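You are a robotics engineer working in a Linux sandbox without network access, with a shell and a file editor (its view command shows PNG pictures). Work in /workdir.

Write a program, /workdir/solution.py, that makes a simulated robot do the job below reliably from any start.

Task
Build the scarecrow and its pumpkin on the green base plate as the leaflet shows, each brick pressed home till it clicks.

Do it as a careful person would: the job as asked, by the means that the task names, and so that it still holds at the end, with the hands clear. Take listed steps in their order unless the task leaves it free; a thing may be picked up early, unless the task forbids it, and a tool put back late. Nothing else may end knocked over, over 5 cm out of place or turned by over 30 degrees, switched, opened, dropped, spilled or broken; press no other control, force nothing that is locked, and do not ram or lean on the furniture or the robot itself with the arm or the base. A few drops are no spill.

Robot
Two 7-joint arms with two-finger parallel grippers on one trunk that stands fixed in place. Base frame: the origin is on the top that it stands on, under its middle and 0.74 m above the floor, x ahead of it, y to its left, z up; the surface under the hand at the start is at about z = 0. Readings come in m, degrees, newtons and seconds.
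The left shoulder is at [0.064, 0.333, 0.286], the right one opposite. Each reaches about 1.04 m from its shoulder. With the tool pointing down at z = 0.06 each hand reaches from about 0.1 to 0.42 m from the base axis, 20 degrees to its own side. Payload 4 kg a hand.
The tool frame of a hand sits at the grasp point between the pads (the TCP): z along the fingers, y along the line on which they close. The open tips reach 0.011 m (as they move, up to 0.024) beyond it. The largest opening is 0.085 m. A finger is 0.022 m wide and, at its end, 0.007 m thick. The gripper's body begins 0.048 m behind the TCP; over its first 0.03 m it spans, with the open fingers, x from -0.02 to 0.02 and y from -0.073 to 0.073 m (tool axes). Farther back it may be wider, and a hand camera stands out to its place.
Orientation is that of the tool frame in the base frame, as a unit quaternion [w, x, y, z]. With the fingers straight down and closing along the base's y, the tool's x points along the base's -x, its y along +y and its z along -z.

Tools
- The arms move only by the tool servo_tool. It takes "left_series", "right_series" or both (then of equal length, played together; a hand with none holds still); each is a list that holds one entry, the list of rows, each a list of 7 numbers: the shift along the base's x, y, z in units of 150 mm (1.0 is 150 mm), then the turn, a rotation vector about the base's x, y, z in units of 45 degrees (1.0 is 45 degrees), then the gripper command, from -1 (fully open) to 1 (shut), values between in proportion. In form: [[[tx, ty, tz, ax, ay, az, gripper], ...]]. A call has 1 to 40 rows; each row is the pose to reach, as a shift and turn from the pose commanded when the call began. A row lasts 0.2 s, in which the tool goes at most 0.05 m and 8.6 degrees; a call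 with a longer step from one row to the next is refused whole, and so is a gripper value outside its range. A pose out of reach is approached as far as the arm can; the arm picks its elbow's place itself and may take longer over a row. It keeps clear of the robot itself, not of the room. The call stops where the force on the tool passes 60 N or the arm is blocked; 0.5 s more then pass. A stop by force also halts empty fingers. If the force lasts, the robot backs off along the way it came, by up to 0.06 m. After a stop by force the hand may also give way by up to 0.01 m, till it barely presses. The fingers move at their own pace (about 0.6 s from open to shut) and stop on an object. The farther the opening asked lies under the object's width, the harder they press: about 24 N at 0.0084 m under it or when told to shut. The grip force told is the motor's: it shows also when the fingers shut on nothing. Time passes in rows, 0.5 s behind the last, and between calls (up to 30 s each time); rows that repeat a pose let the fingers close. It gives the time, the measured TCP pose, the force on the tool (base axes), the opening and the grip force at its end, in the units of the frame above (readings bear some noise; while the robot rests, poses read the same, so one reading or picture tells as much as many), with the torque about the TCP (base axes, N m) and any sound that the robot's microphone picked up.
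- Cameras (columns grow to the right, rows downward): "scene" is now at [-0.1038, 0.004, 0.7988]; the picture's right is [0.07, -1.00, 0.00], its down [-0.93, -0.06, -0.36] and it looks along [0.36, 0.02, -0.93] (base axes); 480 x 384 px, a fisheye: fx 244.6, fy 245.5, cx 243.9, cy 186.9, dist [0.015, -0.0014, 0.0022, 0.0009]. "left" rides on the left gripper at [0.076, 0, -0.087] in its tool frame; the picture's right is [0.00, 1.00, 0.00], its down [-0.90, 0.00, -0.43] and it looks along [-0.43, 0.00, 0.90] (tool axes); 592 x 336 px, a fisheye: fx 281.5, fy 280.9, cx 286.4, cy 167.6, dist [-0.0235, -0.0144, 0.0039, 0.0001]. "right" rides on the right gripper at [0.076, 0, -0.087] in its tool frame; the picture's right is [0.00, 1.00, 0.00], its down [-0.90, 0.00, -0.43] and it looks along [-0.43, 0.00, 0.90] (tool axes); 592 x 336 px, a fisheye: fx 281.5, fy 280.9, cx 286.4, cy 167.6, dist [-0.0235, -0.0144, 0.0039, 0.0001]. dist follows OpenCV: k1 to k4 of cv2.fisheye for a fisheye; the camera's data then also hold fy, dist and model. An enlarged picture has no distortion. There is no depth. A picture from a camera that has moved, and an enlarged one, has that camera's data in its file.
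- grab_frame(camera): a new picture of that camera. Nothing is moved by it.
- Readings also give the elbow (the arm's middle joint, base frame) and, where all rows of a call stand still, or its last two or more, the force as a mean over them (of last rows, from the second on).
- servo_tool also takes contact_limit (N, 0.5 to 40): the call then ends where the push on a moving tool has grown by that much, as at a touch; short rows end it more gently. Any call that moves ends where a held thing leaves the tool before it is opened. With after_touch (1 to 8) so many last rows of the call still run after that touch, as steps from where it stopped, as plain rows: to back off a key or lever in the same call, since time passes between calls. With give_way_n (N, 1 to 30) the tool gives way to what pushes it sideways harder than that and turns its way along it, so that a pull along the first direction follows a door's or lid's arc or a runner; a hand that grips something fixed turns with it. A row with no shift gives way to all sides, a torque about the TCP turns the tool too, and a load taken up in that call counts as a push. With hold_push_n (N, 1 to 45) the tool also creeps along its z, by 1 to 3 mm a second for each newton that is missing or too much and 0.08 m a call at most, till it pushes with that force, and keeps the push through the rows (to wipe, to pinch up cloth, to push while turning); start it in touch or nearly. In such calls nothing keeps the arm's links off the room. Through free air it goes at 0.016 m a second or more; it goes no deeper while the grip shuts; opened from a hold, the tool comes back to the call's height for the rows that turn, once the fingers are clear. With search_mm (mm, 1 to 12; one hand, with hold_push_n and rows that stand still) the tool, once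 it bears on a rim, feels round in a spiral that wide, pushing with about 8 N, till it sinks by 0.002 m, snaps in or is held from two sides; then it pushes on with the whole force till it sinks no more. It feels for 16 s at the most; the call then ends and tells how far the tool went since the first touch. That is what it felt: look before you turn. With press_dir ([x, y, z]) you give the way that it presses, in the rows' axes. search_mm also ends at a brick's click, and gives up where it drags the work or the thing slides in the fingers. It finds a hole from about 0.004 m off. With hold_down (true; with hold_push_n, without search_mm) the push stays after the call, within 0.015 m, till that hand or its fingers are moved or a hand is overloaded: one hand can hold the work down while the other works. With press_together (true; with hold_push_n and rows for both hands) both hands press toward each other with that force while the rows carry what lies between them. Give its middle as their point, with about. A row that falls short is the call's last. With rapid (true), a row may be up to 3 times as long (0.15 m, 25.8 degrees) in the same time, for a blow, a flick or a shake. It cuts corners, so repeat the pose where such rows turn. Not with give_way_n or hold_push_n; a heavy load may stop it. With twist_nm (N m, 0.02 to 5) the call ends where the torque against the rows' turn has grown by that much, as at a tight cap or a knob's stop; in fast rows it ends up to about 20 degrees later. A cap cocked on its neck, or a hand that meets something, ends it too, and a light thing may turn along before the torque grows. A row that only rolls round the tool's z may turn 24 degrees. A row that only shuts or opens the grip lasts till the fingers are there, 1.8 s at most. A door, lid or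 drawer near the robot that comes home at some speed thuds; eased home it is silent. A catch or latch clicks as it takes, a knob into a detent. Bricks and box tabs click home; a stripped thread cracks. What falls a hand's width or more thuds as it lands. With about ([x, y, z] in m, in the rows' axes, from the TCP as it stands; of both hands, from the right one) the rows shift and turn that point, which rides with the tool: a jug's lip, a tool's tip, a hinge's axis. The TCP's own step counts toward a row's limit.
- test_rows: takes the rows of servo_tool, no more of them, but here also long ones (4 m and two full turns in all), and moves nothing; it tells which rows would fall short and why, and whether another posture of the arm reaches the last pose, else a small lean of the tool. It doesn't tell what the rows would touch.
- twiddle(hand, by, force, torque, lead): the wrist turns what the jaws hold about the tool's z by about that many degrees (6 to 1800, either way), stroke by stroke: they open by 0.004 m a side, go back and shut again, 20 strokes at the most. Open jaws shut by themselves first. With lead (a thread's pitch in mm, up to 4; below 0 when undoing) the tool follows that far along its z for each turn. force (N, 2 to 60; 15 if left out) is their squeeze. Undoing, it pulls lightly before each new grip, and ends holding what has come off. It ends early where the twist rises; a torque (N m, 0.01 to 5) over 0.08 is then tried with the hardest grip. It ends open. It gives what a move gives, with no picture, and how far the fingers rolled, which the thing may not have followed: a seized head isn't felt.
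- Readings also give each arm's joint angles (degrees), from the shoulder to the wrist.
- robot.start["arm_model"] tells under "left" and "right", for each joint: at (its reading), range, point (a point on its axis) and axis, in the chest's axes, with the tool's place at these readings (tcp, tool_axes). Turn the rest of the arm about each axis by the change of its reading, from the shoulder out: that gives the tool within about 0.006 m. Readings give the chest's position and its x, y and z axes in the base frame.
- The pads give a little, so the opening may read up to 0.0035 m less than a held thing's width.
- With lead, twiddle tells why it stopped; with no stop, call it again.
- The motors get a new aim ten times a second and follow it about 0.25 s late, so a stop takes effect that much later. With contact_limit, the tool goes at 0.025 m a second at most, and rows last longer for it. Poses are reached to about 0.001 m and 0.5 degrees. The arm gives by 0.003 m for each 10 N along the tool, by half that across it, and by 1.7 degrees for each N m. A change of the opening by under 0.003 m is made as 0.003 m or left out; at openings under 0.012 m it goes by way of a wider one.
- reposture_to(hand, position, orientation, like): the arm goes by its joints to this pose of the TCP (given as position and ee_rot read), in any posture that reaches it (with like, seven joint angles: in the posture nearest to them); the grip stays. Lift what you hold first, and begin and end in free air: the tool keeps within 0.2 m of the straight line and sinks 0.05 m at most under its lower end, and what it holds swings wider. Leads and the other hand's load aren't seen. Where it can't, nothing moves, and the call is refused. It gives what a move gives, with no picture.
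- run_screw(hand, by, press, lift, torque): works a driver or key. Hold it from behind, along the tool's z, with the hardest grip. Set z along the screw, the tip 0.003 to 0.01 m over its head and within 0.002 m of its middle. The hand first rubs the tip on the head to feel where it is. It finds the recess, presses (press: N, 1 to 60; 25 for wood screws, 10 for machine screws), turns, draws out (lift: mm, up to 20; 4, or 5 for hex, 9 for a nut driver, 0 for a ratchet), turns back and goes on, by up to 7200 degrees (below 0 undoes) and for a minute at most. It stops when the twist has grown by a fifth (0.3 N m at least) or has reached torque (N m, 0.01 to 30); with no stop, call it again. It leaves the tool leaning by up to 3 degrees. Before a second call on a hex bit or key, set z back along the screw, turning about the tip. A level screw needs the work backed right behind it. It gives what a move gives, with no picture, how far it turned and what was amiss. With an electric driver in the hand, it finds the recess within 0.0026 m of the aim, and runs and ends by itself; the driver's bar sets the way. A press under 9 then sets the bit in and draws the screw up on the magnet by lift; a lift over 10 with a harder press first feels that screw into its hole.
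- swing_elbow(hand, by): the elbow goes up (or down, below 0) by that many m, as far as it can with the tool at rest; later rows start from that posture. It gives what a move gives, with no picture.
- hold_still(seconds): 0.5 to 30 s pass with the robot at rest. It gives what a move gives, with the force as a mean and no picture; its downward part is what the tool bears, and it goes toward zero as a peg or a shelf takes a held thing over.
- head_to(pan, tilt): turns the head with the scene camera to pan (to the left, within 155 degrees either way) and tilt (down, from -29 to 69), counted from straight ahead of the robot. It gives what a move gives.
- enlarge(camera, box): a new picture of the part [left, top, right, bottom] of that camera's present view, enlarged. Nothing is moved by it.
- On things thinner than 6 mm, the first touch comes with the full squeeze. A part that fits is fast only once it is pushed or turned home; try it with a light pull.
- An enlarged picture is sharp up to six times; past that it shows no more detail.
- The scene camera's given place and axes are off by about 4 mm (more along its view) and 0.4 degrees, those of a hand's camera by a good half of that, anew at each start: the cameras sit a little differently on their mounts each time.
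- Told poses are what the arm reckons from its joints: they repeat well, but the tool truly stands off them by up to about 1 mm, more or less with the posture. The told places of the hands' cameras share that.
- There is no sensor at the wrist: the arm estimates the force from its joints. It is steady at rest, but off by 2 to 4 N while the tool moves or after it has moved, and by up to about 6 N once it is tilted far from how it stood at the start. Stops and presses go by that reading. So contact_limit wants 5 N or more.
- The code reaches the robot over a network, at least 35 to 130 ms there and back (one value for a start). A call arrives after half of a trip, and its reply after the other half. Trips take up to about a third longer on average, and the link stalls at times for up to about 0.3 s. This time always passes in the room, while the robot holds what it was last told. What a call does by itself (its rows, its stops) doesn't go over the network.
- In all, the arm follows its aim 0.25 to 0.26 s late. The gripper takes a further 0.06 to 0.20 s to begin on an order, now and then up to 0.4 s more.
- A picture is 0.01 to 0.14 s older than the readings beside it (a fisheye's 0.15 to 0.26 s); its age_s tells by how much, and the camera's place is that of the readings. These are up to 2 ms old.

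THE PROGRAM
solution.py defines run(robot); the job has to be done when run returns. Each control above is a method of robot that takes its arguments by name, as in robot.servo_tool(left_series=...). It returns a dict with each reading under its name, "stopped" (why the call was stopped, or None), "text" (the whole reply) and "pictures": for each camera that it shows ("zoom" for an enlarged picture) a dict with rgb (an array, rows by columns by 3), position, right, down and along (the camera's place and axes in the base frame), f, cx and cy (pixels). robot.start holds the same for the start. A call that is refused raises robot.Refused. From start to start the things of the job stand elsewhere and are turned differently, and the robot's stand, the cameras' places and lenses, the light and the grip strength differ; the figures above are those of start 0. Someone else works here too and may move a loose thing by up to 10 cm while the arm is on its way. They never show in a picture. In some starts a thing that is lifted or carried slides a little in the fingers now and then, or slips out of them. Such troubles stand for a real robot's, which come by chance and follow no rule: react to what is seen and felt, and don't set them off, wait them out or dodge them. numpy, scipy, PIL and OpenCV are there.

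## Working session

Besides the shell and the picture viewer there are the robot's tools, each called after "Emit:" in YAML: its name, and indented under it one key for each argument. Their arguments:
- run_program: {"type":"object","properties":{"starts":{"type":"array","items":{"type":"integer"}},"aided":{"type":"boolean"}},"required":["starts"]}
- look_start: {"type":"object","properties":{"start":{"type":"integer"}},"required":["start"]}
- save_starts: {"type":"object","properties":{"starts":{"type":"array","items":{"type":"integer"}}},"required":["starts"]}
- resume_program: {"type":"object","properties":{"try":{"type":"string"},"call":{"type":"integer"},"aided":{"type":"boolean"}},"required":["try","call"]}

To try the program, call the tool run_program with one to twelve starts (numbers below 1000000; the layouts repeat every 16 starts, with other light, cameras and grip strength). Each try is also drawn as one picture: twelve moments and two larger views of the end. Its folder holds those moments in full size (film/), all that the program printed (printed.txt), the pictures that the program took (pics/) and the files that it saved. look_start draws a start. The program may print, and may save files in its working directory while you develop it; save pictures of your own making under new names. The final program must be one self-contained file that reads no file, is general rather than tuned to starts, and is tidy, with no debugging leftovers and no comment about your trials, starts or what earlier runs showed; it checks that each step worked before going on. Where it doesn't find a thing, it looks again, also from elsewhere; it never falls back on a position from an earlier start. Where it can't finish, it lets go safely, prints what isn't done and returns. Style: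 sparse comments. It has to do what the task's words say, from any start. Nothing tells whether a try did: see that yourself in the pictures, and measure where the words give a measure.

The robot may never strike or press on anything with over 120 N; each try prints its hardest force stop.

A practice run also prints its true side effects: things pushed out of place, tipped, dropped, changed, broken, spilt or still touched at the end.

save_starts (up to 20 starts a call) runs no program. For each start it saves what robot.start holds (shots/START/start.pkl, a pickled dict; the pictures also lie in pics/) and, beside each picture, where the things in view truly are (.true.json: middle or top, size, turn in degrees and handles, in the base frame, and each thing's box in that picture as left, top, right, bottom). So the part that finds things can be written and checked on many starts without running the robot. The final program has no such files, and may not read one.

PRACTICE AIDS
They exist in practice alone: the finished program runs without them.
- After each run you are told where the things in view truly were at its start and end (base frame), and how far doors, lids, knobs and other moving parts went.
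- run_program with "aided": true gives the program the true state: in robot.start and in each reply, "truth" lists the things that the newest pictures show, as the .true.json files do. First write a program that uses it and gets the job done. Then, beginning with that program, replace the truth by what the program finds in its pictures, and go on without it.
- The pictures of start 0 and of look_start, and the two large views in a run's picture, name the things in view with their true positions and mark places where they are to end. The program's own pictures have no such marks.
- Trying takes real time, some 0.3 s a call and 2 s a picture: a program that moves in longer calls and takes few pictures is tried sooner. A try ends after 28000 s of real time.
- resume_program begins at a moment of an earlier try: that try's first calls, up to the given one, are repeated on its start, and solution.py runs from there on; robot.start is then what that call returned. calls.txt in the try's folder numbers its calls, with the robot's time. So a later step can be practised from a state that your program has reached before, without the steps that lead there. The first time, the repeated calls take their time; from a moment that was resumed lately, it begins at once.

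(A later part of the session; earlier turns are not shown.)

```bash
cd /workdir && ls && wc -l src/*.py && cat dev/build.sh && cat /tmp/probe_sv.py
```

```text
dev
pics
runs
shots
solution.py
src
start0
   291 src/10_base.py
    60 src/15_hand.py
   149 src/20_vision.py
   194 src/25_finding.py
    68 src/27_things.py
   307 src/30_motion.py
   131 src/40_world.py
   321 src/50_planning.py
   333 src/60_crew.py
   273 src/70_job.py
   165 src/80_run.py
  2292 total
#!/bin/bash
# build.sh final -> solution.py without #D lines; build.sh [extra files] -> debug build
cd /workdir
if [ "$1" = final ]; then cat src/*.py | grep -v '#D$' > solution.py; else cat src/*.py dev/debug.py "$@" > solution.py; fi
python3 -m py_compile solution.py && rm -rf __pycache__ && wc -l solution.py
def run(robot):
    j=Job(spy(robot)); j.survey()
    for l in open('log.txt'):
        if l.split()[2] in('board','leaflet','bin'): print(l.split(None,2)[2].strip(),end='; ')
    print(len(j.world.loose))
```

```bash
cd /workdir && cat src/10_base.py src/15_hand.py
```

```text
"""Builds the brick scarecrow and its pumpkin on the green base plate."""
import contextlib
import functools
import itertools

import cv2
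import numpy as np
from numpy.lib.stride_tricks import sliding_window_view
from scipy.optimize import least_squares
from scipy.spatial.transform import Rotation

PITCH = 0.016
BRICK_HEIGHT = 0.0192
PLATE_HEIGHT = 0.0064
STUD_HEIGHT = 0.0042
STUD_RADIUS = 0.0047
HOLE_RADIUS = 0.00285
PLAY = 0.00028
WALL = 0.0016
BOARD_SIZE = (0.66, 0.21, 0.009)
PLATE_TOP = BOARD_SIZE[2] + PLATE_HEIGHT
BIN_SIZE = (0.23, 0.21, 0.075)
LEAFLET_WIDTH, LEAFLET_HEIGHT, LEAFLET_RUN = 0.42, 0.265, 0.153
X, Y, Z = np.eye(3)


class Trouble(Exception):
    """A step did not work; the caller may try another way."""


class NoWay(Trouble):
    """An arm cannot get somewhere; nothing has moved."""


class Missing(Trouble):
    """A thing is not where it was taken to be."""


class Stuck(Exception):
    """The job cannot be finished."""


# ---------------------------------------------------------------- poses

def unit(v):
    return v / np.maximum(np.linalg.norm(v, axis=-1, keepdims=True), 1e-12)


def rotation(vector):
    return cv2.Rodrigues(np.asarray(vector, float))[0]


def rotation_vector(matrix):
    return Rotation.from_matrix(matrix[:3, :3]).as_rotvec()


def pose(position=(0, 0, 0), matrix=None):
    result = np.eye(4)
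    result[:3, 3] = position
    if matrix is not None:
        result[:3, :3] = matrix
    return result


def shift(x=0.0, y=0.0, z=0.0):
    return pose((x, y, z))


def turn(axis, degrees):
    return pose(matrix=rotation(axis * np.radians(degrees)))


def inverse(frame):
    return pose(-frame[:3, :3].T @ frame[:3, 3], frame[:3, :3].T)


def apply(frame, points):
    return np.asarray(points) @ frame[:3, :3].T + frame[:3, 3]


def difference(a, b):
    """Shift and rotation vector that lead from pose b to pose a."""
    return np.r_[a[:3, 3] - b[:3, 3], rotation_vector(a[:3, :3] @ b[:3, :3].T)]


def moved(frame, step):
    return pose(frame[:3, 3] + step[:3], rotation(step[3:]) @ frame[:3, :3])


def gap(a, b):
    """Distance in m and angle in degrees between two poses."""
    step = difference(a, b)
    return np.linalg.norm(step[:3]), np.degrees(np.linalg.norm(step[3:]))


def apart(a, b):
    """The level distance between two points."""
    return np.linalg.norm((a - b)[..., :2], axis=-1)


def heading(frame):
    return np.degrees(np.arctan2(frame[1, 0], frame[0, 0]))


def lean(frame):
    return np.degrees(np.arccos(np.clip(frame[2, 2], -1, 1)))


def level(frame, z):
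    return shift(frame[0, 3], frame[1, 3], z) @ turn(Z, heading(frame))


def wrap(degrees):
    return (degrees + 180) % 360 - 180


# ---------------------------------------------------------------- shapes

class Solid:
    """A box, or a cylinder along its z, about the origin of a frame."""

    def __init__(self, frame, half, cylinder=False):
        self.frame, self.half, self.cylinder = frame, np.asarray(half, float), cylinder

    def placed(self, frame):
        return Solid(frame @ self.frame, self.half, self.cylinder)

    def grown(self, by):
        return Solid(self.frame, self.half + by, self.cylinder)

    def local(self, points):
        return (points - self.frame[:3, 3]) @ self.frame[:3, :3]

    def distance(self, points):
        p = np.abs(self.local(points))
        if self.cylinder:
            d = np.stack([np.hypot(p[..., 0], p[..., 1]) - self.half[0], p[..., 2] - self.half[2]], -1)
        else:
            d = p - self.half
        return np.linalg.norm(np.maximum(d, 0), axis=-1) + np.minimum(d.max(-1), 0)

    def hides(self, points, eye):
        p = self.local(points)
        ray = self.local(eye) - p
        ray[np.abs(ray) < 1e-9] = 1e-9
        a, b = (-self.half - p) / ray, (self.half - p) / ray
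        enter, leave = np.minimum(a, b).max(1), np.maximum(a, b).min(1)
        if self.cylinder:
            square = (ray[:, :2] ** 2).sum(1)
            nearest = -(p[:, :2] * ray[:, :2]).sum(1) / square
            spread = nearest ** 2 - ((p[:, :2] ** 2).sum(1) - self.half[0] ** 2) / square
            spread = np.sqrt(np.maximum(spread, 0))
            enter, leave = np.maximum(enter, nearest - spread), np.minimum(leave, nearest + spread)
        return (enter < leave) & (leave > 0) & (enter < 1)

    def corners(self):
        if self.cylinder:
            angles = np.radians(np.arange(0, 360, 30))
            signs = [(np.cos(a), np.sin(a), z) for a in angles for z in (-1, 1)]
        else:
            signs = list(itertools.product((-1, 1), repeat=3))
        return apply(self.frame, np.array(signs) * self.half)

    def surface(self, step):
        grids = [np.linspace(-1, 1, int(np.ceil(2 * h / step)) + 1) for h in self.half]
        p = np.stack(np.meshgrid(*grids), -1).reshape(-1, 3)
        p = p[np.abs(p).max(1) > 0.999]
        if self.cylinder:
            p[:, :2] = unit(p[:, :2]) * np.abs(p[:, :2]).max(1, keepdims=True)
        return apply(self.frame, p * self.half)


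def block(xs, ys, zs, cylinder=False):
    spans = np.array([xs, ys, zs], float)
    return Solid(pose(spans.mean(1)), np.abs(spans[:, 1] - spans[:, 0]) / 2, cylinder)


def rod(a, b, radius):
    a, b = np.array(a, float), np.array(b, float)
    along = unit(b - a)
    side = unit(np.cross(along, np.eye(3)[np.abs(along).argmin()]))
    frame = pose((a + b) / 2, np.c_[side, np.cross(along, side), along])
    return Solid(frame, (radius, radius, np.linalg.norm(b - a) / 2), cylinder=True)


def disc(point, radius):
    """Points round a point on the table."""
    return circle(np.array(point, float), radius, 12, EDGE)[:, :3]


def hidden(points, eye, solids):
    result = np.zeros(len(points), bool)
    for solid in solids:
        result |= solid.hides(points, eye)
    return result


EDGE, HOLE, STUD, FLANK, INSIDE = range(5)


def line(a, b, step, sort=EDGE):
    """Samples of an edge: rows of point, direction and sort."""
    a, b = np.array(a, float), np.array(b, float)
    count = max(2, int(round(np.linalg.norm(b - a) / step)))
    points = a + (b - a) * ((np.arange(count) + 0.5) / count)[:, None]
    return np.c_[points, np.tile(unit(b - a), (count, 1)), np.full(count, sort)]


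def polygon(corners, step, sort=EDGE):
    return np.vstack([line(a, b, step, sort) for a, b in zip(corners, np.roll(corners, -1, 0))])


def circle(centre, radius, count, sort):
    angles = (np.arange(count) + 0.5) * 2 * np.pi / count
    c, s, zero = np.cos(angles), np.sin(angles), np.zeros(count)
    return np.c_[centre + radius * np.c_[c, s, zero], -s, c, zero, np.full(count, sort)]


def rectangle(a, b, z):
    return np.array([(a, b, z), (-a, b, z), (-a, -b, z), (a, -b, z)])


class Shape:
    """Edges that show in pictures, and the solids that can hide them."""

    def __init__(self, edges, solids):
        self.edges, self.solids = edges, solids

    def seen_from(self, eye):
        edges = self.edges
        keep = ~hidden(edges[:, :3], eye, [s.grown(-0.00015) for s in self.solids])
        flank = edges[:, 6] == FLANK
        if flank.any():
            points = edges[flank, :3]
            keep[flank] = np.abs((unit(points * [1, 1, 0]) * unit((eye - points) * [1, 1, 0])).sum(1)) < 0.09
        return edges[keep]

    def placed(self, frame):
        edges = self.edges[self.edges[:, 6] != FLANK]
        edges = np.c_[apply(frame, edges[:, :3]), edges[:, 3:6] @ frame[:3, :3].T, edges[:, 6]]
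        return Shape(edges, [s.placed(frame) for s in self.solids])


class Kind:
    """A sort of brick. Its frame lies in the middle of its top face, x along its length."""

    def __init__(self, name, colour, length, width=2, height=BRICK_HEIGHT, cylinder=False):
        self.name, self.colour, self.height, self.cylinder = name, colour, height, cylinder
        self.a, self.b = length * PITCH / 2 - PLAY, width * PITCH / 2 - PLAY
        self.turns = (0, 90, 180, 270) if length == width else (0, 180)
        self.body = block((-self.a, self.a), (-self.b, self.b), (-height, 0), cylinder)
        self.hull = block((-self.a, self.a), (-self.b, self.b), (-height, STUD_HEIGHT), cylinder)
        self.studs = np.array([((i - (length - 1) / 2) * PITCH, (j - (width - 1) / 2) * PITCH, STUD_HEIGHT)
                               for i in range(length) for j in range(width)])
        self.radius = np.hypot(self.a, self.b)
        self.skin = self.hull.surface(0.008)
        rims = [circle(s, HOLE_RADIUS, 14, HOLE) for s in self.studs]
        rims += [circle(s, STUD_RADIUS, 14, STUD) for s in self.studs]
        self.shape = Shape(np.vstack([self.outline(0.0015)] + rims), [self.body])
        self.fallen = [(turn(X, 180), self.turns[1]), (turn(X, 90), 360)]
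        if length != width or cylinder:
            self.fallen.append((turn(X, 90) @ turn(Z, 45 if cylinder else 90), 360))
        self.sketch = Shape(self.outline(0.003 + self.a / 25), [self.body])

    def outline(self, step):
        a, b, h = self.a, self.b, self.height
        if self.cylinder:
            count = int(2 * np.pi * a / step)
            parts = [circle(Z * z, a, count, EDGE) for z in (0, -h)]
            parts += [line(p, p - Z * h, step, FLANK) for p in circle(Z * 0, a, 36, EDGE)[:, :3]]
        else:
            parts = [polygon(rectangle(a, b, z), step) for z in (0, -h)]
            parts += [line(p, p - Z * h, step) for p in rectangle(a, b, 0)]
        return np.vstack(parts)

    def nearest_twin(self, frame, wanted):
        """The pose of the same brick, by its symmetry, that is closest to the wanted one."""
        return min((frame @ turn(Z, t) for t in self.turns), key=lambda f: gap(f, wanted)[1])


BASE = Kind("green base plate", "green", 8, 6, PLATE_HEIGHT)
FOOT = Kind("brown 2x3 brick", "brown", 3)
LEG = Kind("blue 2x2 brick", "blue", 2)
HIPS = Kind("blue 2x6 brick", "blue", 6)
CHEST = Kind("red 2x4 brick", "red", 4)
ARMS = Kind("red 2x8 brick", "red", 8)
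HAND = Kind("yellow 2x2 brick", "yellow", 2)
ROUND = Kind("orange round brick", "orange", 2, cylinder=True)
BRIM = Kind("black 2x4 plate", "black", 4, height=PLATE_HEIGHT)
HAT = Kind("black 2x2 brick", "black", 2)
KINDS = (BASE, FOOT, LEG, HIPS, CHEST, ARMS, HAND, ROUND, BRIM, HAT)


# ---------------------------------------------------------------- the hand

FULL_OPENING = 0.085
WRIST_DEPTH = 0.3095
DOWN = turn(Y, 180)
CAMERA_MOUNT = pose((0.0757, 0, -0.087), np.array([Y, (-0.9026, 0, -0.4305), (-0.4305, 0, 0.9026)]).T)
HAND_BODY = [block((-0.0375, 0.0375), (-0.0375, 0.0375), (-0.142, -0.07), cylinder=True),
             block((-0.047, 0.047), (-0.047, 0.047), (-0.35, -0.142), cylinder=True),
             block((-0.056, -0.03), (-0.019, 0.019), (-0.135, -0.073)),
             block((0.03, 0.097), (-0.03, 0.03), (-0.135, -0.075)),
             block((0.03, 0.085), (-0.05, 0.05), (-0.18, -0.115))]


def tip_reach(opening):
    """How far the finger tips stand beyond the TCP."""
    return np.sqrt(0.0575 ** 2 - (0.037 - (FULL_OPENING - opening) / 2) ** 2) - 0.033


def finger_solids(opening):
    y, tip = opening / 2, tip_reach(opening)
    solids = []
    for s in (-1, 1):
        solids += [block((-0.011, 0.011), (s * y, s * (y + 0.0075)), (tip - 0.038, tip)),
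                   block((-0.009, 0.009), (s * (y + 0.0075), s * (y + 0.0135)), (tip - 0.038, tip - 0.006)),
                   block((-0.014, 0.014), (s * y, s * (y + 0.025)), (tip - 0.046, tip - 0.034)),
                   block((-0.02, 0.02), (s * y, s * (y + 0.036)), (-0.048, tip - 0.044))]
    return solids + [block((-0.02, 0.02), (-0.073, 0.073), (-0.095, -0.048))]


@functools.lru_cache(maxsize=256)
def hand_skin(opening):
    """Points on the hand's surface, in the tool frame."""
    solids = finger_solids(opening) + HAND_BODY
    return np.vstack([s.surface(np.clip(0.5 * np.sort(s.half)[1], 0.005, 0.024)) for s in solids])


def clearance(points, solids, enough=0.03):
    """The least distance from the points to the solids, looked into only up to what is enough."""
    least = enough
    low, high = points.min(0), points.max(0)
    for solid in solids:
        middle, extent = solid.frame[:3, 3], np.abs(solid.frame[:3, :3]) @ solid.half + least
        if least > 0 and (low < middle + extent).all() and (high > middle - extent).all():
            near = points[(np.abs(points - middle) < extent).all(1)]
            if len(near):
                least = min(least, solid.distance(near).min())
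    return least


def swept(frames, points):
    return np.vstack([apply(frame, points) for frame in frames])


def hand_room(tool, opening, solids, margin=0.007):
    """The room round the finger tips; the rest of the hand counts as thicker by a margin."""
    skin = hand_skin(opening)
    tips = skin[:, 2] > tip_reach(opening) - 0.03
    return min(clearance(apply(tool, skin[tips]), solids), clearance(apply(tool, skin[~tips]), solids) - margin)
```

```bash
cd /workdir && cat src/20_vision.py src/25_finding.py src/27_things.py
```

```text
# ---------------------------------------------------------------- pictures

class View:
    """A distortion-free picture with the pose of its camera."""

    def __init__(self, rgb, frame, f, cx, cy):
        self.rgb, self.frame, self.f, self.centre = rgb, frame, f, np.array([cx, cy])
        self.eye = frame[:3, 3]
        self.smooth = cv2.GaussianBlur(rgb.astype(np.float32), (0, 0), 0.8)
        self.screens, self.white = [], None
        self.blank = np.zeros(rgb.shape[:2], bool)

    def project(self, points):
        p = (points - self.eye) @ self.frame[:3, :3]
        return self.f * p[..., :2] / np.maximum(p[..., 2:], 1e-3) + self.centre

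    def rays(self, pixels):
        flat = (np.asarray(pixels, float) - self.centre) / self.f
        return np.concatenate([flat, np.ones_like(flat[..., :1])], -1) @ self.frame[:3, :3].T

    def on_plane(self, pixels, z):
        rays = self.rays(pixels)
        return self.eye + rays * (z - self.eye[2]) / np.minimum(rays[..., 2:], -1e-3)

    def contains(self, pixels, margin=2):
        return ((pixels > margin) & (pixels < np.array(self.rgb.shape[1::-1]) - 1 - margin)).all(-1)

    def shows(self, points):
        return self.contains(self.project(points)) & ~hidden(points, self.eye, self.screens)

    def grain(self, point):
        """Metres per pixel at a point."""
        return (point - self.eye) @ self.frame[:3, 2] / self.f

    def sample(self, image, pixels):
        pixels = pixels.astype(np.float32)
        return cv2.remap(image, pixels[..., 0], pixels[..., 1], cv2.INTER_LINEAR, borderMode=cv2.BORDER_REPLICATE)

    def patch(self, point, grain, half):
        """The view turned toward a point and resampled to a given grain."""
        along = unit(point - self.eye)
        right = unit(np.cross(self.frame[:3, 1], along))
        frame = pose(self.eye, np.c_[right, np.cross(along, right), along])
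        f = np.linalg.norm(point - self.eye) / grain
        grid = (np.mgrid[-half:half + 1, -half:half + 1][::-1].transpose(1, 2, 0)) / f
        points = self.eye + np.dstack([grid, np.ones(grid.shape[:2])]) @ frame[:3, :3].T
        source = self.rgb.astype(np.float32)
        if grain > 1.3 * self.grain(point):
            source = cv2.GaussianBlur(source, (0, 0), 0.4 * grain / self.grain(point))
        pixels = self.project(points)
        result = View(self.sample(source, pixels), frame, f, half, half)
        result.blank = ~self.contains(pixels, 0)
        result.screens, result.white = self.screens, self.white
        return result

    def covered(self):
        """The pixels that show nothing, or only a screen."""
        mask = self.blank.astype(np.uint8)
        for solid in self.screens:
            corners = solid.corners()
            if ((corners - self.eye) @ self.frame[:3, 2]).min() > 0.01:
                cv2.fillConvexPoly(mask, cv2.convexHull(np.round(self.project(corners)).astype(np.int32)), 1)
        return mask > 0

    def colours(self, points):
        return self.sample(self.smooth, self.project(points)[None])[0]


def camera_frame(picture):
    u, _, vt = np.linalg.svd(np.array([picture["right"], picture["down"], picture["along"]]).T)
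    return pose(picture["position"], u @ vt)


def edge_offsets(view, frame, edges, reach):
    """For each edge sample: pixel, normal, offset to the best edge nearby, and that edge's clearness."""
    points = apply(frame, edges[:, :3])
    pixels = view.project(points)
    along = view.project(points + edges[:, 3:6] @ frame[:3, :3].T * 1e-4) - pixels
    along = unit(along)
    normal = np.c_[along[:, 1], -along[:, 0]]
    steps = np.arange(-int(reach) - 3, int(reach) + 4)
    grid = pixels[:, None] + steps[:, None] * normal[:, None]
    strips = [view.sample(view.smooth, grid + side * along[:, None]) for side in (-1.2, 0, 1.2)]
    profile = sum(strips) / 3
    slope = (profile[:, 2:] - profile[:, :-2]) / 2
    across = np.linalg.norm(slope, axis=2)
    lengthwise = np.linalg.norm(strips[2] - strips[0], axis=2)[:, 1:-1] / 2.4
    clear = np.maximum(across - 1.2 * lengthwise, 0) / (np.linalg.norm(profile[:, 1:-1], axis=2) + 25)
    clear = clear ** 2 / (clear ** 2 + 0.014 ** 2)
    holes = edges[:, 6] == HOLE
    clear[holes] *= slope[holes].sum(2) < 0
    peak = (across[:, 1:-1] >= across[:, :-2]) & (across[:, 1:-1] > across[:, 2:])
    merit = peak * clear[:, 1:-1] * np.exp(-0.5 * (steps[2:-2] / (0.7 * reach)) ** 2)
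    rows, best = np.arange(len(edges)), merit.argmax(1) + 1
    before, at, after = (across[rows, best + k] for k in (-1, 0, 1))
    offset = steps[1:-1][best] + 0.5 * (before - after) / np.minimum(before - 2 * at + after, -1e-6)
    return pixels, normal, offset, clear[rows, best] * peak[rows, best - 1]


class Fit:
    """A shape's pose, brought onto the edges of a picture; outline and detail tell how well, from 0 to 1."""

    def __init__(self, view, shape, guess, slack, reach=0.002):
        self.view, self.shape, self.frame = view, shape, guess
        self.outline = self.detail = self.shown = 0.0
        grain = view.grain(guess[:3, 3])
        self.tight = max(0.7, 0.00015 / grain)
        stiffness = np.diag(1 / np.r_[slack[:3], np.radians(slack[3:])] ** 2)
        reach = max(reach / grain, 2.5)
        for span in np.r_[np.geomspace(reach, 2.5 * self.tight, 5), 2.5 * self.tight]:
            edges = self.visible_edges()
            if len(edges) < 20:
                return
            pixels, normal, offset, clear = edge_offsets(view, self.frame, edges, span)
            targets = pixels + normal * offset[:, None]
            weight = clear * np.where(edges[:, 6] == STUD, 0.3, 1.0)
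            for scale in (0.6 * span, 0.35 * span, 0.25 * span):
                points = apply(self.frame, edges[:, :3])
                error = ((targets - view.project(points)) * normal).sum(1)
                depth = (points - view.eye) @ view.frame[:3, 2]
                slant = -((pixels - view.centre) * normal).sum(1)
                pull = np.c_[view.f * normal, slant] / depth[:, None] @ view.frame[:3, :3].T
                jacobian = np.c_[pull, np.cross(points - self.frame[:3, 3], pull)]
                w = weight / (1 + (error / scale) ** 2) ** 2 / (3 * scale) ** 2
                self.information = jacobian.T @ (jacobian * w[:, None])
                force = jacobian.T @ (w * error) + stiffness @ difference(guess, self.frame)
                self.frame = moved(self.frame, np.linalg.solve(self.information + stiffness, force))
        self.measure()

    def visible_edges(self):
        edges = self.shape.seen_from(apply(inverse(self.frame), self.view.eye))
        shown = self.view.shows(apply(self.frame, edges[:, :3]))
        self.shown = shown.mean()
        return edges[shown]

    def measure(self):
        edges = self.visible_edges()
        if len(edges) >= 20:
            _, _, offset, clear = edge_offsets(self.view, self.frame, edges, 2.5 * self.tight)
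            hit = clear * np.exp(-0.5 * (offset / (1.3 * self.tight)) ** 2)
            outer, inner = np.isin(edges[:, 6], (EDGE, FLANK)), np.isin(edges[:, 6], (HOLE, INSIDE))
            self.outline = hit[outer].sum() / max(outer.sum(), 8)
            self.detail = hit[inner].mean() if inner.sum() > 10 else 0.8 * self.outline

    @property
    def agreement(self):
        return (self.outline + self.detail + min(self.outline, self.detail)) / 3


# ---------------------------------------------------------------- finding bricks

# Bounds of log(red / green), log(green / blue) and log(brightness), against the grey of the board.
COLOURS = {
    "green": ((-3.0, -0.9), (0.3, 1.8), (-1.8, 0.3)),
    "brown": ((0.38, 0.8), (0.4, 1.5), (-1.9, -0.5)),
    "blue": ((-2.5, -0.3), (-1.6, -0.5), (-1.6, 0.4)),
    "red": ((1.05, 2.8), (-0.2, 1.1), (-1.3, 0.4)),
    "yellow": ((0.15, 0.47), (1.4, 3.2), (-0.7, 0.6)),
    "orange": ((0.55, 1.0), (1.15, 2.6), (-0.8, 0.6)),
    "black": ((-0.3, 0.35), (-0.4, 0.7), (-4.0, -1.3)),
}
COLOUR_BLUR = np.array([0.07, 0.18, 0.18])
SEARCH_GRAIN = 0.001
DIRECTIONS = 8


def likeness(rgb, white, colour):
    logs = np.log((rgb + 8) / (white + 8))
    tint = np.stack([logs[..., 0] - logs[..., 1], logs[..., 1] - logs[..., 2],
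                     np.log((rgb.max(-1) + 8) / (white.mean() + 8))], -1)
    low, high = np.array(COLOURS[colour]).T
    return np.exp(-0.5 * (((tint - np.clip(tint, low, high)) / COLOUR_BLUR) ** 2).sum(-1)).astype(np.float32)


def ring(pixels, outward, count=28):
    """Points spread along the outline of some pixels, moved outward."""
    hull = cv2.convexHull(pixels.astype(np.float32))[:, 0]
    sides = np.roll(hull, -1, 0) - hull
    ends = np.cumsum(np.linalg.norm(sides, axis=1))
    along = (np.arange(count) + 0.5) / count * ends[-1]
    k = np.searchsorted(ends, along)
    way = unit(sides[k])
    return hull[k] + sides[k] - way * (ends[k] - along)[:, None] + outward * np.c_[way[:, 1], -way[:, 0]]


class Matcher:
    """Scores the poses of one kind of brick in a picture, at all shifts within a radius."""

    def __init__(self, view, kind, centre, radius):
        self.kind, self.reach = kind, int(radius / SEARCH_GRAIN)
        self.view = view.patch(centre, SEARCH_GRAIN, self.reach + int(1.25 * kind.radius / SEARCH_GRAIN) + 24)
        rgb = self.view.smooth
        bright = np.linalg.norm(rgb, axis=2)
        down, right = np.gradient(rgb, axis=(0, 1))
        maps = []
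        for angle in np.arange(DIRECTIONS) * np.pi / DIRECTIONS:
            c, s = np.cos(angle), np.sin(angle)
            excess = np.linalg.norm(c * down - s * right, axis=2) - 1.2 * np.linalg.norm(c * right + s * down, axis=2)
            excess = np.maximum(excess, 0) / (bright + 25)
            maps.append(cv2.GaussianBlur(excess / (excess + 0.05), (0, 0), 0.8))
        wide = cv2.GaussianBlur(bright, (0, 0), 3.5)
        maps.append(np.clip(4 * (wide - cv2.GaussianBlur(bright, (0, 0), 1.0)) / (wide + 25), -0.5, 1))
        maps.append(likeness(rgb, view.white, kind.colour))
        maps = np.array(maps, np.float32)
        maps[:, cv2.dilate(self.view.covered().astype(np.uint8), None) > 0] = np.r_[[0.15] * DIRECTIONS, 0, 0.4][:, None]
        self.windows = sliding_window_view(maps, (2 * self.reach + 1,) * 2, axis=(1, 2))

    def match(self, frame):
        """The best score of an attitude, and its pose at that shift."""
        view, kind = self.view, self.kind
        eye = apply(inverse(frame), view.eye)
        edges = kind.sketch.seen_from(eye)
        pixels = view.project(apply(frame, edges[:, :3]))
        along = view.project(apply(frame, edges[:, :3] + 0.001 * edges[:, 3:6])) - pixels
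        direction = np.round(np.arctan2(along[:, 1], along[:, 0]) / np.pi * DIRECTIONS) % DIRECTIONS
        parts = [(pixels, direction, 1.0),
                 (ring(view.project(apply(frame, kind.body.corners())), -2.5), DIRECTIONS + 1, 0.5),
                 (ring(view.project(apply(frame, kind.hull.corners())), 2.5), DIRECTIONS + 1, -0.5)]
        if eye[2] > 0.3 * np.linalg.norm(eye):
            parts.append((view.project(apply(frame, kind.studs)), DIRECTIONS, 0.25))
        score = 0
        for pixels, channel, weight in parts:
            column, row = np.clip(np.round(pixels - self.reach), 0, self.windows.shape[1] - 1).astype(int).T
            score = score + weight * self.windows[np.asarray(channel, int), row, column].mean(0)
        row, column = np.unravel_index(score.argmax(), score.shape)
        pixel = view.project(frame[:3, 3]) + [column - self.reach, row - self.reach]
        return score[row, column], pose(view.on_plane(pixel, frame[2, 3]), frame[:3, :3])


def merit_of(kind, fit):
    """From 0 to 1: how well the edges, the studs and the colour of a fitted brick bear it out."""
    view, grain = fit.view, fit.view.grain(fit.frame[:3, 3])
    hues = []
    for solid, outward in ((kind.body, -0.0025), (kind.hull, 0.003)):
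        pixels = ring(view.project(apply(fit.frame, solid.corners())), outward / grain, 48)
        points = view.eye + view.rays(pixels) * grain * view.f
        points = points[view.shows(points)]
        hues.append(likeness(view.colours(points), view.white, kind.colour).mean() if len(points) > 4 else 0.3)
    merit = 0.45 * fit.outline + 0.2 * fit.detail + 0.35 * (hues[0] - hues[1])
    return merit * min(1.0, 0.5 + 0.6 * fit.shown)


class Brick:
    """A loose brick, and how sure the sight of it was."""

    def __init__(self, kind, frame, merit=1.0):
        self.kind, self.frame, self.merit, self.pressed = kind, frame, merit, False

    @property
    def middle(self):
        return apply(self.frame, self.kind.body.frame[:3, 3])

    @property
    def solid(self):
        return self.kind.hull.placed(self.frame)


def resting(kind, attitude, point, floor):
    """The pose of a brick with its middle over a point and its lowest corner at the floor's height."""
    frame = pose(point, attitude[:3, :3]) @ inverse(kind.body.frame)
    return shift(z=floor - apply(frame, kind.hull.corners())[:, 2].min()) @ frame


def best_turns(matcher, attitude, period, point, floor):
    """The two best turns about the vertical of a brick in some attitude: score, yaw and pose."""
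    kind = matcher.kind
    yaws = np.arange(0, period, yaw_step(kind))
    first = [matcher.match(resting(kind, turn(Z, yaw) @ attitude, point, floor(point))) for yaw in yaws]
    scores = np.array([score for score, _ in first])
    peaks = np.flatnonzero((scores >= np.roll(scores, 1)) & (scores >= np.roll(scores, -1)) & (scores > 0.25))
    for k in peaks[np.argsort(-scores[peaks])][:2]:
        middle = apply(first[k][1], kind.body.frame[:3, 3])
        score, frame = matcher.match(resting(kind, turn(Z, yaws[k]) @ attitude, middle, floor(middle)))
        yield score, yaws[k], frame


def yaw_step(kind):
    return np.clip(np.degrees(0.002 / kind.radius), 3, 8)


def locate(view, kind, point, radius, floor, fallen=False):
    """The best match for an upright or fallen brick near a point; floor(point) is the height it lies at."""
    matcher = Matcher(view, kind, point, radius)
    steepest = min(30.0, np.degrees(0.6 * BOARD_SIZE[2] / kind.b))
    slopes, guesses = (0.5, 1.1), []
    if fallen:
        slopes = (1.7, 2.3)
        for attitude, period in kind.fallen:
            guesses += [(score, frame) for score, _, frame in best_turns(matcher, attitude, period, point, floor)]
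    for score, yaw, frame in best_turns(matcher, np.eye(4), kind.turns[1], point, floor):
        middle = apply(frame, kind.body.frame[:3, 3])
        lowest = min(map(floor, disc(middle, kind.radius)))
        guesses += [] if fallen else [(score, frame)]
        for way, slope, more in itertools.product(range(0, 360, 45), slopes, (-1, 0, 1)):
            attitude = turn(turn(Z, yaw + way)[:3, 0], slope * steepest) @ turn(Z, yaw + more * yaw_step(kind))
            score, frame = matcher.match(resting(kind, attitude, middle, lowest))
            guesses.append((score - 0.01, frame))
    guesses.sort(key=lambda guess: -guess[0])
    found = [refine(view, kind, frame) for score, frame in guesses[:5 if fallen else 3] if score > 0.25]
    return max(found, key=lambda brick: brick.merit, default=None)


def refine(view, kind, frame, reach=0.002):
    fit = Fit(view, kind.shape, frame, (0.005, 0.005, 0.005, 8, 8, 8), reach)
    fit = Fit(view, kind.shape, fit.frame, (0.004, 0.004, 0.003, 5, 5, 5), 0.001)
    return Brick(kind, fit.frame, merit_of(kind, fit))


def coloured_spots(view, colour):
    """Points on the table that stand out from their surroundings in a colour."""
    middle = view.on_plane(np.array(view.rgb.shape[1::-1]) / 2, 0.015)
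    scale = min(1.0, view.grain(middle) / 0.002)
    small = cv2.resize(view.smooth, None, fx=scale, fy=scale, interpolation=cv2.INTER_AREA)
    free = cv2.resize((~view.covered()).astype(np.float32), small.shape[1::-1], interpolation=cv2.INTER_AREA)
    like = likeness(small, view.white, colour) * free
    size = 0.001 * scale / view.grain(middle)
    inner = cv2.GaussianBlur(like, (0, 0), 7 * size)
    strength = inner - (0 if colour == "green" else cv2.GaussianBlur(like, (0, 0), 40 * size))
    peaks = (strength > 0.3) & (strength == cv2.dilate(strength, np.ones((int(24 * size) | 1,) * 2)))
    pixels = np.argwhere(peaks)[np.argsort(-strength[peaks]), ::-1]
    return view.on_plane((pixels + 0.5) / scale - 0.5, 0.018)


def bricks_in(view, floor, wanted, beyond_doubt):
    """All bricks that a picture shows, at the points for which wanted(point) holds."""
    found = []
    for colour in dict.fromkeys(kind.colour for kind in KINDS[1:]):
        for point in coloured_spots(view, colour):
            if not wanted(point) or any(b.kind.colour == colour and b.solid.distance(point) < 0.008 for b in found):
                continue
            seen = []
            for fallen in (False, True):
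                if all(brick.merit < beyond_doubt for brick in seen):
                    more = [locate(view, kind, point, kind.radius, floor, fallen) for kind in KINDS if kind.colour == colour]
                    for brick in filter(None, more):
                        brick.merit -= 0.05 * fallen
                        if brick.merit > 0.4 and brick.solid.distance(point) < 0.01:
                            seen.append(brick)
            if seen:
                found.append(max(seen, key=lambda brick: brick.merit))
    return found


# ---------------------------------------------------------------- finding the board, the leaflet and the bin

def border(length, width, grow, z=0.0):
    """Points along the four sides of a rectangle, without its corners, each moved outward."""
    t = np.linspace(-0.42, 0.42, 8)[:, None]
    sides = [t * length * X + s * (width / 2 + grow) * Y for s in (-1, 1)]
    sides += [t * width * Y + s * (length / 2 + grow) * X for s in (-1, 1)]
    return np.vstack(sides) + z * Z


SHEET = shift(z=LEAFLET_HEIGHT / 2) @ turn(X, np.degrees(np.arctan2(LEAFLET_HEIGHT, LEAFLET_RUN)))
SHEET_LENGTH = np.hypot(LEAFLET_HEIGHT, LEAFLET_RUN)


# Probes: points that look pale, and for each two more of which at least one looks warm.

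def board_probes(d):
    return np.array([border(*BOARD_SIZE[:2], grow, BOARD_SIZE[2]) for grow in (-d, d, d)])


def leaflet_probes(d):
    return apply(SHEET, [border(LEAFLET_WIDTH, SHEET_LENGTH, grow) for grow in (-d, d, d)])


def bin_probes(d):
    length, width, height = BIN_SIZE
    wall, contents = border(length, width, -0.006, 0.75 * height), border(length / 3, width / 3, 0, height / 2)
    return np.array([np.vstack([wall, wall])] + [np.vstack([border(length, width, d, z), contents]) for z in (height, 0)])


def paleness(view, grey):
    """1 where a picture is about as pale as a given grey, -1 where it is as warm as wood, else 0."""
    warmth = np.log((view.smooth[..., 0] + 8) / (view.smooth[..., 2] + 8) * (grey[2] + 8) / (grey[0] + 8))
    result = np.interp(warmth, (-0.25, -0.1, 0.24, 0.42), (0, 1, 1, -1)) * ~view.covered()
    return np.pad(result[1:-1, 1:-1], 1).astype(np.float32)


def find_pale(view, pale, probes, period, allowed):
    """The pose of a pale thing on the wooden table, and a score up to 1."""
    matrix = view.frame[:3, :3].astype(np.float32)

    def ranked(places, yaws, d):
        points = probes(d)
        offsets = (places - view.eye).astype(np.float32) @ matrix
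        results = []
        for yaw in yaws:
            p = offsets[:, None] + apply(turn(Z, yaw), points.reshape(-1, 3)).astype(np.float32) @ matrix
            values = view.sample(pale, view.f * p[..., :2] / p[..., 2:] + view.centre).reshape(-1, *points.shape[:2])
            scores = (values[:, 0] - np.minimum(values[:, 1], values[:, 2])).mean(1) / 2
            results.append(np.c_[scores, places[:, :2], np.full(len(places), yaw)])
        results = np.vstack(results)
        return results[np.argsort(-results[:, 0])]

    def refined(guess):
        for step, d in ((0.005, 0.008), (0.0015, 0.004)):
            around = np.mgrid[-5:6, -5:6, 0:1].reshape(3, -1).T * step
            guess = ranked(around + [*guess[1:3], 0], guess[3] + np.arange(-5, 6) * step * 200, d)[0]
        return guess

    places = np.mgrid[0.1:1.1:0.02, -0.95:0.95:0.02, 0:1].reshape(3, -1).T
    guesses, found = ranked(places[allowed(places)], np.arange(0, period, 5), 0.018), []
    for _ in range(5):
        found.append(refined(guesses[0]))
        guesses = guesses[(apart(guesses[:, 1:], guesses[0, 1:]) > 0.04) | (np.abs(wrap(guesses[:, 3] - guesses[0, 3])) > 20)]
    score, x, y, yaw = max(found, key=lambda guess: guess[0])
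    return shift(x, y) @ turn(Z, yaw), score
```

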